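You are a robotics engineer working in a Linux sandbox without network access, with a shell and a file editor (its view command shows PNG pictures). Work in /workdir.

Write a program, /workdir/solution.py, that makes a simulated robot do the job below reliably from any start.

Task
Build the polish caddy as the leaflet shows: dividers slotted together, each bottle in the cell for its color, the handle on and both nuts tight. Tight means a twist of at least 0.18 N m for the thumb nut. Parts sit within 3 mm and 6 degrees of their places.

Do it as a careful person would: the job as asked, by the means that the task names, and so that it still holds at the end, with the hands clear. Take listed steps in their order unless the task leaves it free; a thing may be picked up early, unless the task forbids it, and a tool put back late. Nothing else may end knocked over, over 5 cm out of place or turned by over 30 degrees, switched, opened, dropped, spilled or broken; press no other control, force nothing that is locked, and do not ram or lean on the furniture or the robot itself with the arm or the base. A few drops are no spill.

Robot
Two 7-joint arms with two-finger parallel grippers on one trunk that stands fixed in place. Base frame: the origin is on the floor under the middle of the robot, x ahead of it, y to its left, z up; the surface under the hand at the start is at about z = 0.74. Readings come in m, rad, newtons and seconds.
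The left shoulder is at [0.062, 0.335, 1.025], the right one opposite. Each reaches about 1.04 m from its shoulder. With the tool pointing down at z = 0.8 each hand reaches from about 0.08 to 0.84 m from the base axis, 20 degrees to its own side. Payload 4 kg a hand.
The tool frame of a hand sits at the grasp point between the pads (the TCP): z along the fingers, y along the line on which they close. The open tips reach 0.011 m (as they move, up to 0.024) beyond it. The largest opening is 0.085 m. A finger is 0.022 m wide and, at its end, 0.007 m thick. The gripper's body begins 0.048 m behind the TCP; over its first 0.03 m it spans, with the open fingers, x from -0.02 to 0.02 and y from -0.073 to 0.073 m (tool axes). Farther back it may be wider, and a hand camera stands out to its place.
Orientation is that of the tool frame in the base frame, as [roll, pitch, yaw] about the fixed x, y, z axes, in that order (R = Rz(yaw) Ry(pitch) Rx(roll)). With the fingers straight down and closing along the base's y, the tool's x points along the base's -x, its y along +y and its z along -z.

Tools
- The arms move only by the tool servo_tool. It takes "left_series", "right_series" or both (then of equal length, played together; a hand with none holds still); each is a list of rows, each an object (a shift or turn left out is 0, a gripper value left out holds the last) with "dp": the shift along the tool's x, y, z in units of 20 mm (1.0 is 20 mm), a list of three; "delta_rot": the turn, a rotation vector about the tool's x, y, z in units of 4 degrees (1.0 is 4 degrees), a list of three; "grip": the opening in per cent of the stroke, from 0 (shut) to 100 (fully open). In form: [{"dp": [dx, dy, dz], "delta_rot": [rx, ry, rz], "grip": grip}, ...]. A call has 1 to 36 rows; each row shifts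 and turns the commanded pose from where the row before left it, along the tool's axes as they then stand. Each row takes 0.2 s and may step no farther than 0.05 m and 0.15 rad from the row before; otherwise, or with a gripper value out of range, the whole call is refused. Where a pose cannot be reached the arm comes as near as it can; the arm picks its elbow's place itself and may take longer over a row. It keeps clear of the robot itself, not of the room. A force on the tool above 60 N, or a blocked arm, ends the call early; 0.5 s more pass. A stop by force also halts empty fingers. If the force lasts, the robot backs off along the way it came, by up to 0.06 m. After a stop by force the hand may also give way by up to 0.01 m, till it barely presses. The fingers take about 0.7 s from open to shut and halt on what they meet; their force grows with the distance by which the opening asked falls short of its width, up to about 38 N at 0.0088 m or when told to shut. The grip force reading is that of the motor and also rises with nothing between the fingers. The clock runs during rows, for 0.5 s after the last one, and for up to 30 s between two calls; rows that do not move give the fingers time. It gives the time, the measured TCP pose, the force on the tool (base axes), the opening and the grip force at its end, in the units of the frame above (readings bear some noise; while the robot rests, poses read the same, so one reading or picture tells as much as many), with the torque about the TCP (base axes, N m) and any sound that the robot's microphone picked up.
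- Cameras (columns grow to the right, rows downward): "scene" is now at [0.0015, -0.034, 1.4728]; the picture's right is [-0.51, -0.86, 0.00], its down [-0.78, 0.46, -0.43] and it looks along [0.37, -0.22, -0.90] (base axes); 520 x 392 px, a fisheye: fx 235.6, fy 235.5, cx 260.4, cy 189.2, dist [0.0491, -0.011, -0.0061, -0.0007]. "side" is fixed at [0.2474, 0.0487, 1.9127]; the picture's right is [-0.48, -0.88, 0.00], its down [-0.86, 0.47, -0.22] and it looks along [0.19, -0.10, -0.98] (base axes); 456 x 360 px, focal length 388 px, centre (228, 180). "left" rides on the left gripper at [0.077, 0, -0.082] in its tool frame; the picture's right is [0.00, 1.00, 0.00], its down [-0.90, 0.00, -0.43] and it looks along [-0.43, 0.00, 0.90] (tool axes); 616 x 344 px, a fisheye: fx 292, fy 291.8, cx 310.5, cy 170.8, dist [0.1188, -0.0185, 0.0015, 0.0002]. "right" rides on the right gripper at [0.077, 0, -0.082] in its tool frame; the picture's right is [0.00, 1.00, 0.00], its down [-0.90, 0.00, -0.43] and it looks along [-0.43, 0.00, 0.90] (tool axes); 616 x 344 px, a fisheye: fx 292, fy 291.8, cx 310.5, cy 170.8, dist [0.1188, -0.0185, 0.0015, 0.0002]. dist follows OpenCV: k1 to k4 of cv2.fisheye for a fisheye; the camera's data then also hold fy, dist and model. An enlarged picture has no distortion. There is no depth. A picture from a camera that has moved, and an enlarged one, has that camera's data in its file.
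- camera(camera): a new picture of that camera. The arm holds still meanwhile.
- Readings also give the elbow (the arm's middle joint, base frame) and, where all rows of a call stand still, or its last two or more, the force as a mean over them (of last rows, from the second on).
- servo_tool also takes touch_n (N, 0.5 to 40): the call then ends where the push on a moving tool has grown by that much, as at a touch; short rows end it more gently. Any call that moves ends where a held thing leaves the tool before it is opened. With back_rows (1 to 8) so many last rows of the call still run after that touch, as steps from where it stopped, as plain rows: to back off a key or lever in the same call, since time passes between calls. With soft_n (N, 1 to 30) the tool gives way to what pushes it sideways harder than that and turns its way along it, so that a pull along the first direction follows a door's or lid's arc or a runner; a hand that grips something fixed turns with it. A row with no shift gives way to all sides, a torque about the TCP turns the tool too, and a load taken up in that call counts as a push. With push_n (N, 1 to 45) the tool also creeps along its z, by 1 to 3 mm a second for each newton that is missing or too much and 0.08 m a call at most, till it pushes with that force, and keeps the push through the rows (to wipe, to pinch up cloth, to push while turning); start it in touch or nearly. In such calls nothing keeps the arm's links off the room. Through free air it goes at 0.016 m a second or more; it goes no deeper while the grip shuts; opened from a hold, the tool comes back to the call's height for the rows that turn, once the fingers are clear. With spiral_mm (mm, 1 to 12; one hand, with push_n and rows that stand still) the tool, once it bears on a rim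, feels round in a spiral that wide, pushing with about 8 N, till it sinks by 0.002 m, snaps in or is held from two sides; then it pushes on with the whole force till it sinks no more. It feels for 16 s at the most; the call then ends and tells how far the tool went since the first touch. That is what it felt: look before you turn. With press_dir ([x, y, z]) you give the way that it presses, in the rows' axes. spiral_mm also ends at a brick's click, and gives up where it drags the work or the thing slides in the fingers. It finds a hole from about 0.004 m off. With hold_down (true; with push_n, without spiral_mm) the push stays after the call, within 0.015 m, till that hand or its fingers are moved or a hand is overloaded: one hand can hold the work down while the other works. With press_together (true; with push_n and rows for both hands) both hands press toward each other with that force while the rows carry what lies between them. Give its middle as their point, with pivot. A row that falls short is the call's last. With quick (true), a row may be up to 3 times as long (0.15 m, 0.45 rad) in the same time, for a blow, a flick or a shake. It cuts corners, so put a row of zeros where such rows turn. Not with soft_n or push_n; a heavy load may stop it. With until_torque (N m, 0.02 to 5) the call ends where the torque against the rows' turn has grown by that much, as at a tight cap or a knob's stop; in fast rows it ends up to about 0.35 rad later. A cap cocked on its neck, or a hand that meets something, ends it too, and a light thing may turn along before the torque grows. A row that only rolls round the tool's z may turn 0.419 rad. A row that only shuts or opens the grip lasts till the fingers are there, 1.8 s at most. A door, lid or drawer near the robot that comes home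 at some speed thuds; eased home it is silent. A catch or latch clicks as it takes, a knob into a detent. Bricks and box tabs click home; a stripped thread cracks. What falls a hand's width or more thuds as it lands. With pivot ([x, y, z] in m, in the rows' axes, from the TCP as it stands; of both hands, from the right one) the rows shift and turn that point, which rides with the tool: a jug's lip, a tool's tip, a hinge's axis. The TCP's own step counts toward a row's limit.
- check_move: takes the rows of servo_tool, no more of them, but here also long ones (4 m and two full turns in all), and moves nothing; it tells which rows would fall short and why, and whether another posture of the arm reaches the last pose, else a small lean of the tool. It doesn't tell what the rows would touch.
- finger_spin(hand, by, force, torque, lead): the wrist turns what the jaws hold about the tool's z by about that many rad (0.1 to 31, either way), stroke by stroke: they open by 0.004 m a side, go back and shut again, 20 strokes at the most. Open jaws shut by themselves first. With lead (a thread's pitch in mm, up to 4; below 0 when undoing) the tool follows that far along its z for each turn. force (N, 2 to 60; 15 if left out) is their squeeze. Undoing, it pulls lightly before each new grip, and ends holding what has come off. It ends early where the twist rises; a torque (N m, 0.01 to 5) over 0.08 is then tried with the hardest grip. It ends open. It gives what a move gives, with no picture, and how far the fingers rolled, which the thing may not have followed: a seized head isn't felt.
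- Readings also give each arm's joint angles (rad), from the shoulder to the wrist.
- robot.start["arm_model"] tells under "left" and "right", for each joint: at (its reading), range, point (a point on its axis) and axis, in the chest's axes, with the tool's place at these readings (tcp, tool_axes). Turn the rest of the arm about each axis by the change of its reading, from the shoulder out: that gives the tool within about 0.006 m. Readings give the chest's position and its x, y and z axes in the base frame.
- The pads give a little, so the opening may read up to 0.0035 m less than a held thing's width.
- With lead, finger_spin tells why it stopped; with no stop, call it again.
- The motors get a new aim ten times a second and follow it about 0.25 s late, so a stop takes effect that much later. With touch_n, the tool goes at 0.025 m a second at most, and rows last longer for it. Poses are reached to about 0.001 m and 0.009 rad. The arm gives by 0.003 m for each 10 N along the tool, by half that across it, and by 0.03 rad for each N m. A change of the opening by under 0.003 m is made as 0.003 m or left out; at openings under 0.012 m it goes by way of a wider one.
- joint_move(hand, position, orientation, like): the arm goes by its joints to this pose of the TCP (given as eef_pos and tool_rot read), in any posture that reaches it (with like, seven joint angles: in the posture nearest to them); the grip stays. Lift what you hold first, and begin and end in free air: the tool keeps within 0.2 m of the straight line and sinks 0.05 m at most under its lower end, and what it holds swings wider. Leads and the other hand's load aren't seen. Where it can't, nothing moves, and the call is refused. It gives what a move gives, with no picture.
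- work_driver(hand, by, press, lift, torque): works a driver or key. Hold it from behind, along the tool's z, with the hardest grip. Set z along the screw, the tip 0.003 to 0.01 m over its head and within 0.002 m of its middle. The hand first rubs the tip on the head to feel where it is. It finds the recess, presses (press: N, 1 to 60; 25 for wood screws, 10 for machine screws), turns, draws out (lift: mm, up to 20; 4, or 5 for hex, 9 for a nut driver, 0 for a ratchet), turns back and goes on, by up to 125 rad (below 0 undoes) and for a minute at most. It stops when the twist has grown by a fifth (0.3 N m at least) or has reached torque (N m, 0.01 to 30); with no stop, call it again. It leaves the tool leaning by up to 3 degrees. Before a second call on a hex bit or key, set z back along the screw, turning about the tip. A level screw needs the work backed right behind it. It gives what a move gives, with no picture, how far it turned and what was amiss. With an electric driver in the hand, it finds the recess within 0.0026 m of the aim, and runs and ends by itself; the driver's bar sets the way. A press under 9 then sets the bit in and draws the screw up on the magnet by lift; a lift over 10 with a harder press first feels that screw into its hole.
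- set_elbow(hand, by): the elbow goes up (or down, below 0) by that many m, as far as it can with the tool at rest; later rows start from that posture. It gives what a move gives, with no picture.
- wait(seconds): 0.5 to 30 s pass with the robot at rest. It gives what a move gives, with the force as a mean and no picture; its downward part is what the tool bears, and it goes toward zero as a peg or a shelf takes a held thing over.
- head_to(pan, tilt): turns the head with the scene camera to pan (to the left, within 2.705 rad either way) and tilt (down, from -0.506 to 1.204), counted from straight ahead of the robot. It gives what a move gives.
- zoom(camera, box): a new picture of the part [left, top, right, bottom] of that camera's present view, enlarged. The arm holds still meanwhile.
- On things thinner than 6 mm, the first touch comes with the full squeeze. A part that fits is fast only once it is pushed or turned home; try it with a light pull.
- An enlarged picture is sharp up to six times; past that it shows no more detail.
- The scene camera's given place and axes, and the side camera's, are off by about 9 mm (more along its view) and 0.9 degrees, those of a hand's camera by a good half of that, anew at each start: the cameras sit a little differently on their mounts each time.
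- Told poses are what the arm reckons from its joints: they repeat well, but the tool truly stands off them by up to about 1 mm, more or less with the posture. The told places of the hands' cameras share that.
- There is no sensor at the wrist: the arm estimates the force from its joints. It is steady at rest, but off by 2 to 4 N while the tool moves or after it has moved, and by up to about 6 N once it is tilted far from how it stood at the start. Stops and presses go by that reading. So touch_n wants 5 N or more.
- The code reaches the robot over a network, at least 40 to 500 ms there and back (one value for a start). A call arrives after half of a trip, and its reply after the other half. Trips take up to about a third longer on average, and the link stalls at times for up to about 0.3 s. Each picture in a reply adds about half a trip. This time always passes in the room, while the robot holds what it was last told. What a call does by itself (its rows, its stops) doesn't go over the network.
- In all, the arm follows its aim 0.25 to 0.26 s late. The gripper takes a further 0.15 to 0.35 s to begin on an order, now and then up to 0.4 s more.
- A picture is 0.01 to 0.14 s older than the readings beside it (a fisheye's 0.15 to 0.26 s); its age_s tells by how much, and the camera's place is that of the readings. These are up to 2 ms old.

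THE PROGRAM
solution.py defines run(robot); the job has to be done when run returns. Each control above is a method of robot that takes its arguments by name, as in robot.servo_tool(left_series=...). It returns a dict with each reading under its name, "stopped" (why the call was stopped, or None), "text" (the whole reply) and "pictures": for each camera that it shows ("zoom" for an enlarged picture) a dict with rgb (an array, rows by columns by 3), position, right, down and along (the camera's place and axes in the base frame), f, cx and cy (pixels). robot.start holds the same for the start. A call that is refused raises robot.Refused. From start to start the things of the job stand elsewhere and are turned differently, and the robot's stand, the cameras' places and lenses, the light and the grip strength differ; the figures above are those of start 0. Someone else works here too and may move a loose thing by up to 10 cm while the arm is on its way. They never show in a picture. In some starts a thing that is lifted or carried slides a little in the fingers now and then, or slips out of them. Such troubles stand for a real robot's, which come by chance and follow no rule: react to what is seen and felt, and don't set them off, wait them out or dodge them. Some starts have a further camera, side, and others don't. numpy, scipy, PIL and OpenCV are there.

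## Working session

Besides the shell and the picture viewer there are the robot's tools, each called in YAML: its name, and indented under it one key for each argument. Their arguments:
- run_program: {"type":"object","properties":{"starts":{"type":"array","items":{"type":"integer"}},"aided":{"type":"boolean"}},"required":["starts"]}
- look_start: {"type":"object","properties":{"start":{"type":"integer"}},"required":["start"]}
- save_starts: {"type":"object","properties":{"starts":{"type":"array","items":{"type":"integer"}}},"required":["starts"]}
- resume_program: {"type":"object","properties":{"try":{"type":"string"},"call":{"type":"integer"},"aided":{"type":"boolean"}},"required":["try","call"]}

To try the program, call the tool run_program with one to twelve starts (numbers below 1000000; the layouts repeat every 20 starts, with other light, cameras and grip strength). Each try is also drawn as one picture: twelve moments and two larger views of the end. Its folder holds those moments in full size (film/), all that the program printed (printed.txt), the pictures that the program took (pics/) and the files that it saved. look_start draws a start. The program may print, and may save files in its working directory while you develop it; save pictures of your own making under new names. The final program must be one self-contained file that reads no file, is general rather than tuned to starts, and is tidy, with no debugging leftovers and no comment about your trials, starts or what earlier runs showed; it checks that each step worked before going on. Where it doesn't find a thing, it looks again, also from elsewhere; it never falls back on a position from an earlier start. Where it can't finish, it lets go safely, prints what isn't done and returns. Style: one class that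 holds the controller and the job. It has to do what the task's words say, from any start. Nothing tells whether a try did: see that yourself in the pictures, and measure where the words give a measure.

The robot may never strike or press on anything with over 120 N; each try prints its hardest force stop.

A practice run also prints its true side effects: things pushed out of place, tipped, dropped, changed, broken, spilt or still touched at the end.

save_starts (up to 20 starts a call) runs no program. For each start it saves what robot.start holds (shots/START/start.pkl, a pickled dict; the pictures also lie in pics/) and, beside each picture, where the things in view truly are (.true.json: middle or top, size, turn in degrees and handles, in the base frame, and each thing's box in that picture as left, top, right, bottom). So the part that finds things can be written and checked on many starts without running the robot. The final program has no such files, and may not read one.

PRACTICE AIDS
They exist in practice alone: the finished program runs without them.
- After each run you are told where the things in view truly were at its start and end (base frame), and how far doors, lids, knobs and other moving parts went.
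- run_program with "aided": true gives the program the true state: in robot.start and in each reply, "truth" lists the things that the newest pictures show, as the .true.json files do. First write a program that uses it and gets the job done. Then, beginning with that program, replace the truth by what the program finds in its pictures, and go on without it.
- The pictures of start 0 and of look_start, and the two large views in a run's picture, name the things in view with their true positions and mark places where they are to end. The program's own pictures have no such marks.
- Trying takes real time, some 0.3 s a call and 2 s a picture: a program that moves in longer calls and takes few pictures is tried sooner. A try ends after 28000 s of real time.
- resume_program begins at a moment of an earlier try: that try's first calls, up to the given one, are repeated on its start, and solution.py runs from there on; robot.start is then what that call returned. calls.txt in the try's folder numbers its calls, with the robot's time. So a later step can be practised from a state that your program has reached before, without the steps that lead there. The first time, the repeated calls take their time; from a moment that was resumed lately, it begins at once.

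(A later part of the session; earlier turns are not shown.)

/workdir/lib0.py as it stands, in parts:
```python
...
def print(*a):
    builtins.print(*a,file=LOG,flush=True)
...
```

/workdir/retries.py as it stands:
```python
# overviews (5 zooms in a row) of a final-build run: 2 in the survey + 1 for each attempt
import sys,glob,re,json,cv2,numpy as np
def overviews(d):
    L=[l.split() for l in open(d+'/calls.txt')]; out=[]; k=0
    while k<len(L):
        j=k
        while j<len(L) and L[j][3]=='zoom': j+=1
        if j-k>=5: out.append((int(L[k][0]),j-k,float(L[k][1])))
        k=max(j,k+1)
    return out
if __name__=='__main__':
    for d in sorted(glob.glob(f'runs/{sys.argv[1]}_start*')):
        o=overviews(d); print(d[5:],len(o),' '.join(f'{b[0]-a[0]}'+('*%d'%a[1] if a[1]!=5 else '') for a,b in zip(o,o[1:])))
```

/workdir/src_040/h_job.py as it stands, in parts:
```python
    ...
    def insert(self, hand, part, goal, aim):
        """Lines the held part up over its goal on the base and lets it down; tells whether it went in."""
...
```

View /tmp/m.jpg

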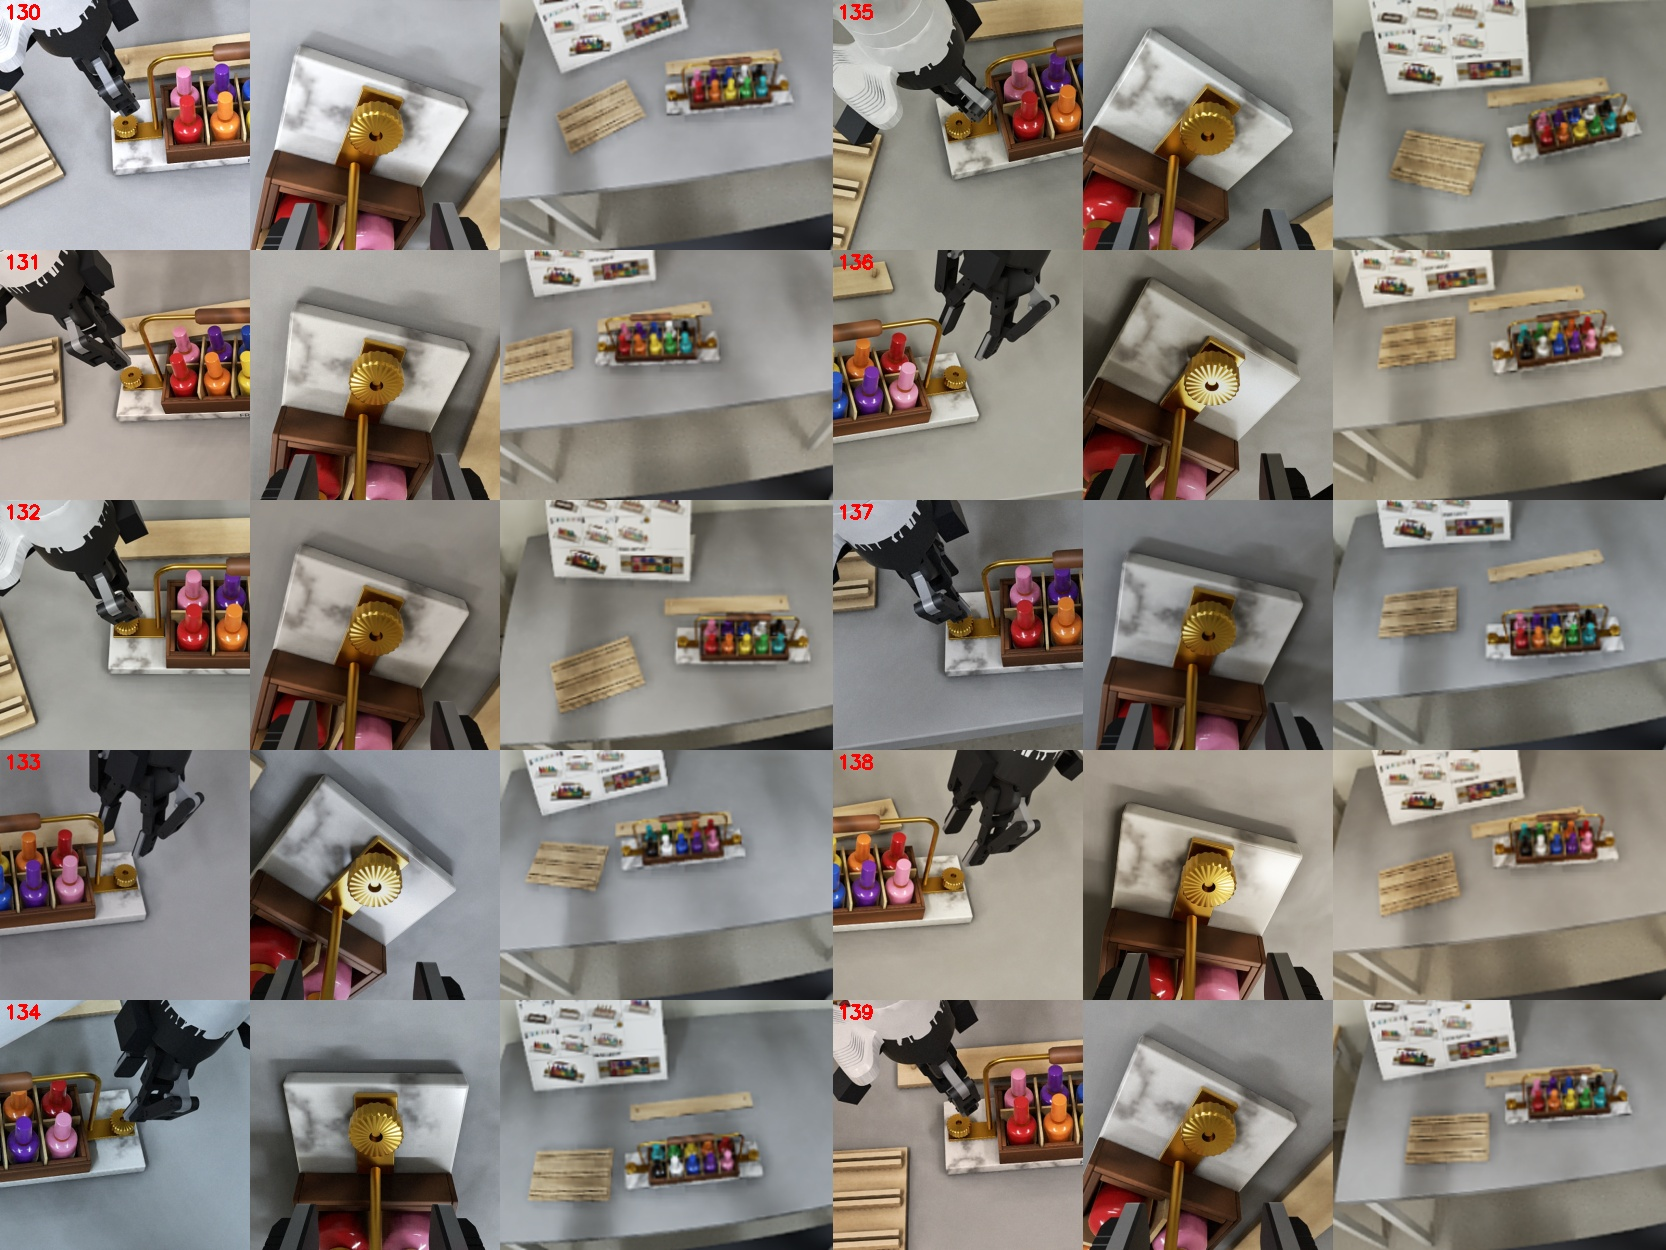

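```bash
cd /workdir && cat > around.py <<'EOF'
import sys,glob,re,cv2,numpy as np
from retries import overviews
def pics(d,a,b):
    L=[l.split() for l in open(d+'/calls.txt')]
    fs=sorted(glob.glob(d+'/pics/*_zoom.png'),key=lambda f:int(re.findall(r'\d+',f)[-1]))
    z=[int(l[0]) for l in L if l[3]=='zoom']; assert len(z)==len(fs),(len(z),len(fs))
    return [(n,f) for n,f in zip(z,fs) if a<=n<=b]
def sheet(items,out,cols=6,s=280):
    ims=[]
    for tag,f in items:
        im=cv2.resize(cv2.imread(f),(s,s),interpolation=cv2.INTER_AREA); cv2.putText(im,tag,(4,18),0,.6,(0,0,255),2); ims.append(im)
    ims+=[np.zeros_like(ims[0])]*(-len(ims)%cols)
    cv2.imwrite(out,np.vstack([np.hstack(ims[k:k+cols]) for k in range(0,len(ims),cols)]))
if __name__=='__main__':
    for s in (131,132,133,134):
        d=f'runs/041_start{s}'; o=overviews(d); print(s,[(a[0],a[1],b[0]-a[0]) for a,b in zip(o,o[1:]+[(0,)])][-4:] if s<134 else o[6:11])
EOF
python3 around.py; python3 - <<'EOF'
import sys; sys.path.insert(0,'/workdir')
from around import *
items=[]
for s in (131,132,133):
    d=f'/workdir/runs/041_start{s}'; o=overviews(d)
    a=[a for a,b in zip(o,o[1:]) if b[0]-a[0]==20][0][0]
    P=pics(d,a,a+45); print(s,[n for n,_ in P])
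    L=[l.strip() for l in open(d+'/calls.txt')][a+3:a+21]; print(' | '.join(L))
    keep=[p for p in P if p[0]>a+4 and p[0]<a+20]; over=[p for p in P if a+20<=p[0]<a+25]; nxt=[p for p in P if p[0]>=a+25][:2]
    row=([P[1]]+keep+[over[1]]+nxt)[:6]; row+= [row[-1]]*(6-len(row))
    items+=[(f'{s} #{n}',f) for n,f in row]
sheet(items,'/tmp/m.jpg')
EOF
```

```text
131 [(741, 5, 49), (790, 5, 20), (810, 5, 331), (1141, 5, -1141)]
132 [(756, 5, 43), (799, 5, 275), (1074, 5, 20), (1094, 5, -1094)]
133 [(747, 5, 45), (792, 5, 20), (812, 11, 321), (1133, 5, -1133)]
134 [(273, 5, 392.9), (328, 5, 455.6), (348, 8, 488.3), (378, 8, 577.0), (426, 5, 671.6)]
131 [790, 791, 792, 793, 794, 799, 802, 803, 804, 805, 810, 811, 812, 813, 814, 819, 822, 830, 831, 832]
794 977.7 s zoom | 795 981.2 s servo_tool | 796 986.1 s servo_tool | 797 986.9 s servo_tool | 798 988.0 s wait | 799 988.1 s zoom | 800 990.6 s servo_tool | 801 991.8 s wait | 802 991.9 s zoom | 803 992.0 s zoom | 804 992.2 s zoom | 805 992.4 s zoom | 806 993.7 s servo_tool | 807 998.3 s servo_tool | 808 999.7 s servo_tool | 809 1000.8 s wait | 810 1000.9 s zoom | 811 1001.1 s zoom
132 [1074, 1075, 1076, 1077, 1078, 1083, 1086, 1087, 1088, 1089, 1094, 1095, 1096, 1097, 1098, 1104, 1107, 1115, 1116, 1117]
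1078 1288.0 s zoom | 1079 1291.2 s servo_tool | 1080 1296.8 s servo_tool | 1081 1297.8 s servo_tool | 1082 1298.9 s wait | 1083 1298.9 s zoom | 1084 1301.3 s servo_tool | 1085 1302.4 s wait | 1086 1302.4 s zoom | 1087 1302.5 s zoom | 1088 1302.6 s zoom | 1089 1302.7 s zoom | 1090 1304.2 s servo_tool | 1091 1309.5 s servo_tool | 1092 1310.7 s servo_tool | 1093 1311.7 s wait | 1094 1311.8 s zoom | 1095 1311.8 s zoom
133 [792, 793, 794, 795, 796, 801, 804, 812, 813, 814, 815, 816, 817, 818, 819, 820, 821, 822, 827, 830]
796 1030.7 s zoom | 797 1034.3 s servo_tool | 798 1039.7 s servo_tool | 799 1040.6 s servo_tool | 800 1041.7 s wait | 801 1042.0 s zoom | 802 1044.6 s servo_tool | 803 1045.8 s wait | 804 1045.9 s zoom | 805 1048.4 s servo_tool | 806 1049.9 s servo_tool | 807 1051.7 s servo_tool | 808 1053.6 s servo_tool | 809 1059.0 s servo_tool | 810 1060.8 s servo_tool | 811 1062.0 s wait | 812 1062.2 s zoom | 813 1062.4 s zoom
```

View /tmp/m.jpg

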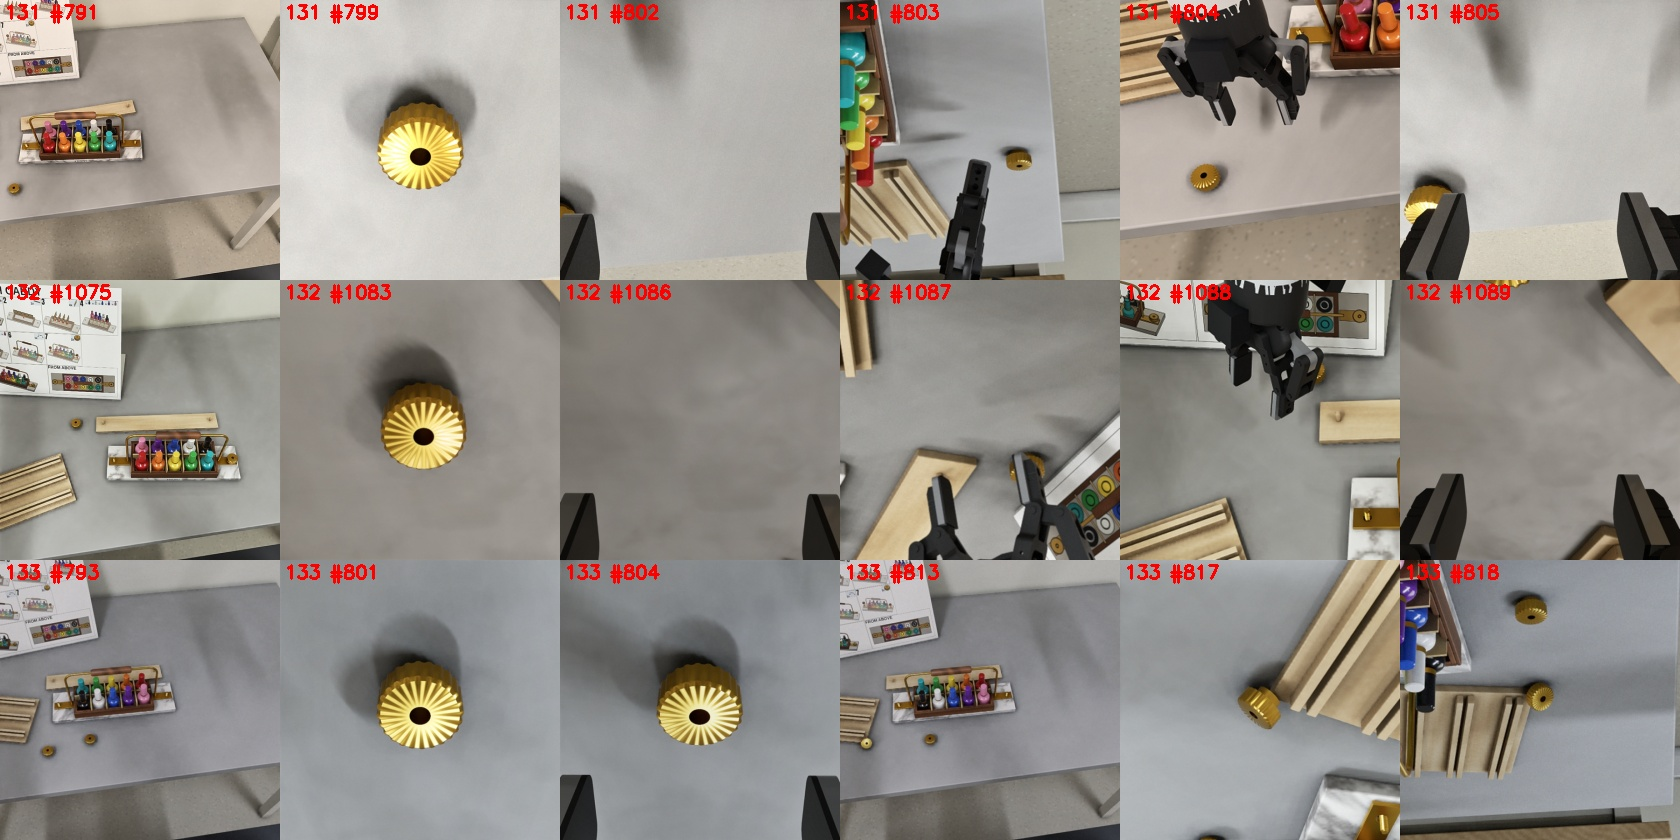

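```bash
cd /workdir && python3 - <<'EOF'
from around import *
d='/workdir/runs/041_start134'
P=pics(d,328,426); print([n for n,_ in P])
print(' | '.join(' '.join(l.split()[:2]+l.split()[3:]) for l in open(d+'/calls.txt') if 332<=int(l.split()[0])<=392))
sheet([(f'#{n}',f) for n,f in P if n not in (328,330,331,332,348,350,351,352,378,380,381,382)][:24],'/tmp/m.jpg')
EOF
```

```text
[328, 329, 330, 331, 332, 336, 339, 348, 349, 350, 351, 352, 353, 354, 355, 360, 363, 378, 379, 380, 381, 382, 383, 384, 385, 390, 393, 400, 401, 402, 407, 408, 409, 418, 419, 420, 426]
332 456.8 zoom | 333 461.7 servo_tool | 334 466.6 servo_tool | 335 467.8 wait | 336 467.9 zoom | 337 470.4 servo_tool | 338 471.6 wait | 339 471.8 zoom | 340 474.4 servo_tool | 341 476.4 servo_tool | 342 478.2 servo_tool | 343 479.5 servo_tool | 344 480.2 servo_tool | 345 485.0 servo_tool | 346 486.9 servo_tool | 347 488.1 wait | 348 488.3 zoom | 349 488.6 zoom | 350 488.9 zoom | 351 489.2 zoom | 352 489.5 zoom | 353 501.5 zoom | 354 501.8 zoom | 355 502.0 zoom | 356 534.0 servo_tool | 357 541.7 servo_tool | 358 543.0 servo_tool | 359 544.2 wait | 360 544.4 zoom | 361 547.0 servo_tool | 362 548.2 wait | 363 548.4 zoom | 364 550.8 servo_tool | 365 552.6 servo_tool | 366 554.5 servo_tool | 367 556.3 servo_tool | 368 561.4 servo_tool | 369 563.1 servo_tool | 370 565.4 servo_tool | 371 566.5 servo_tool | 372 567.8 servo_tool | 373 569.5 servo_tool | 374 570.5 servo_tool | 375 574.0 servo_tool | 376 575.6 servo_tool | 377 576.8 wait | 378 577.0 zoom | 379 577.3 zoom | 380 577.6 zoom | 381 577.9 zoom | 382 578.2 zoom | 383 591.1 zoom | 384 591.4 zoom | 385 591.7 zoom | 386 610.6 servo_tool | 387 617.4 servo_tool | 388 619.0 servo_tool | 389 620.2 wait | 390 620.4 zoom | 391 623.0 servo_tool | 392 624.2 wait
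```

View /tmp/m.jpg

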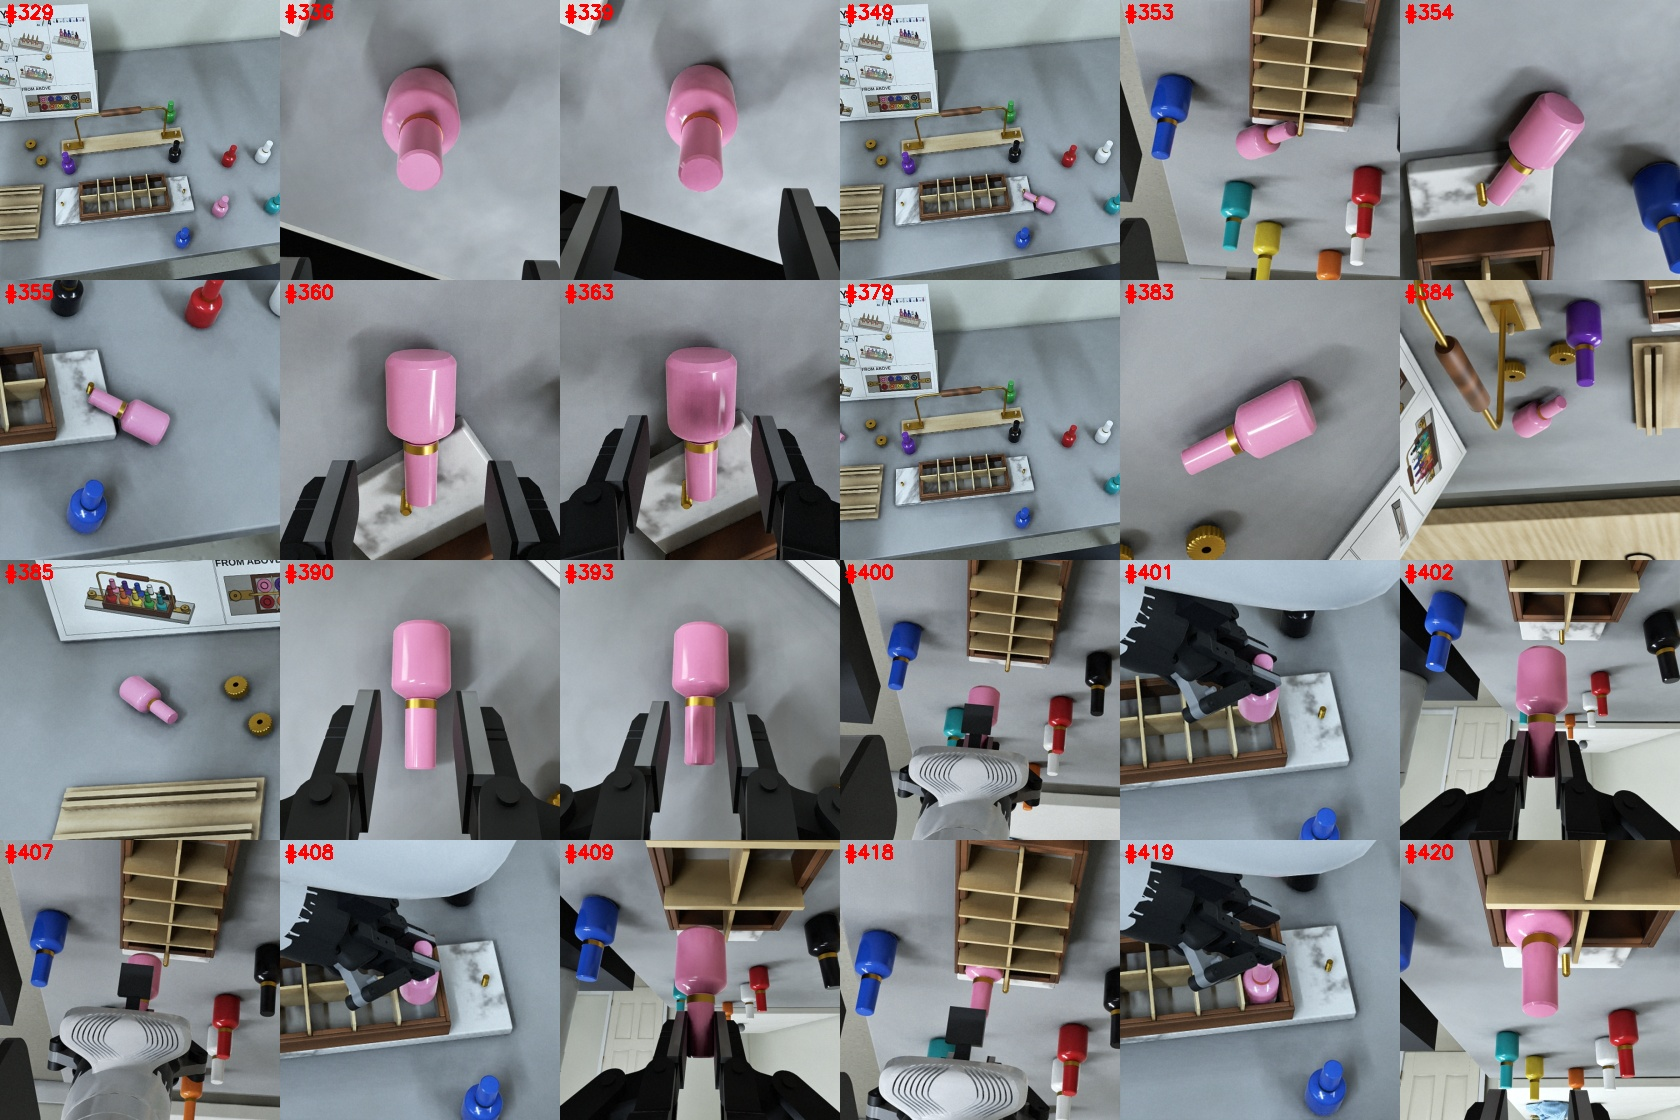

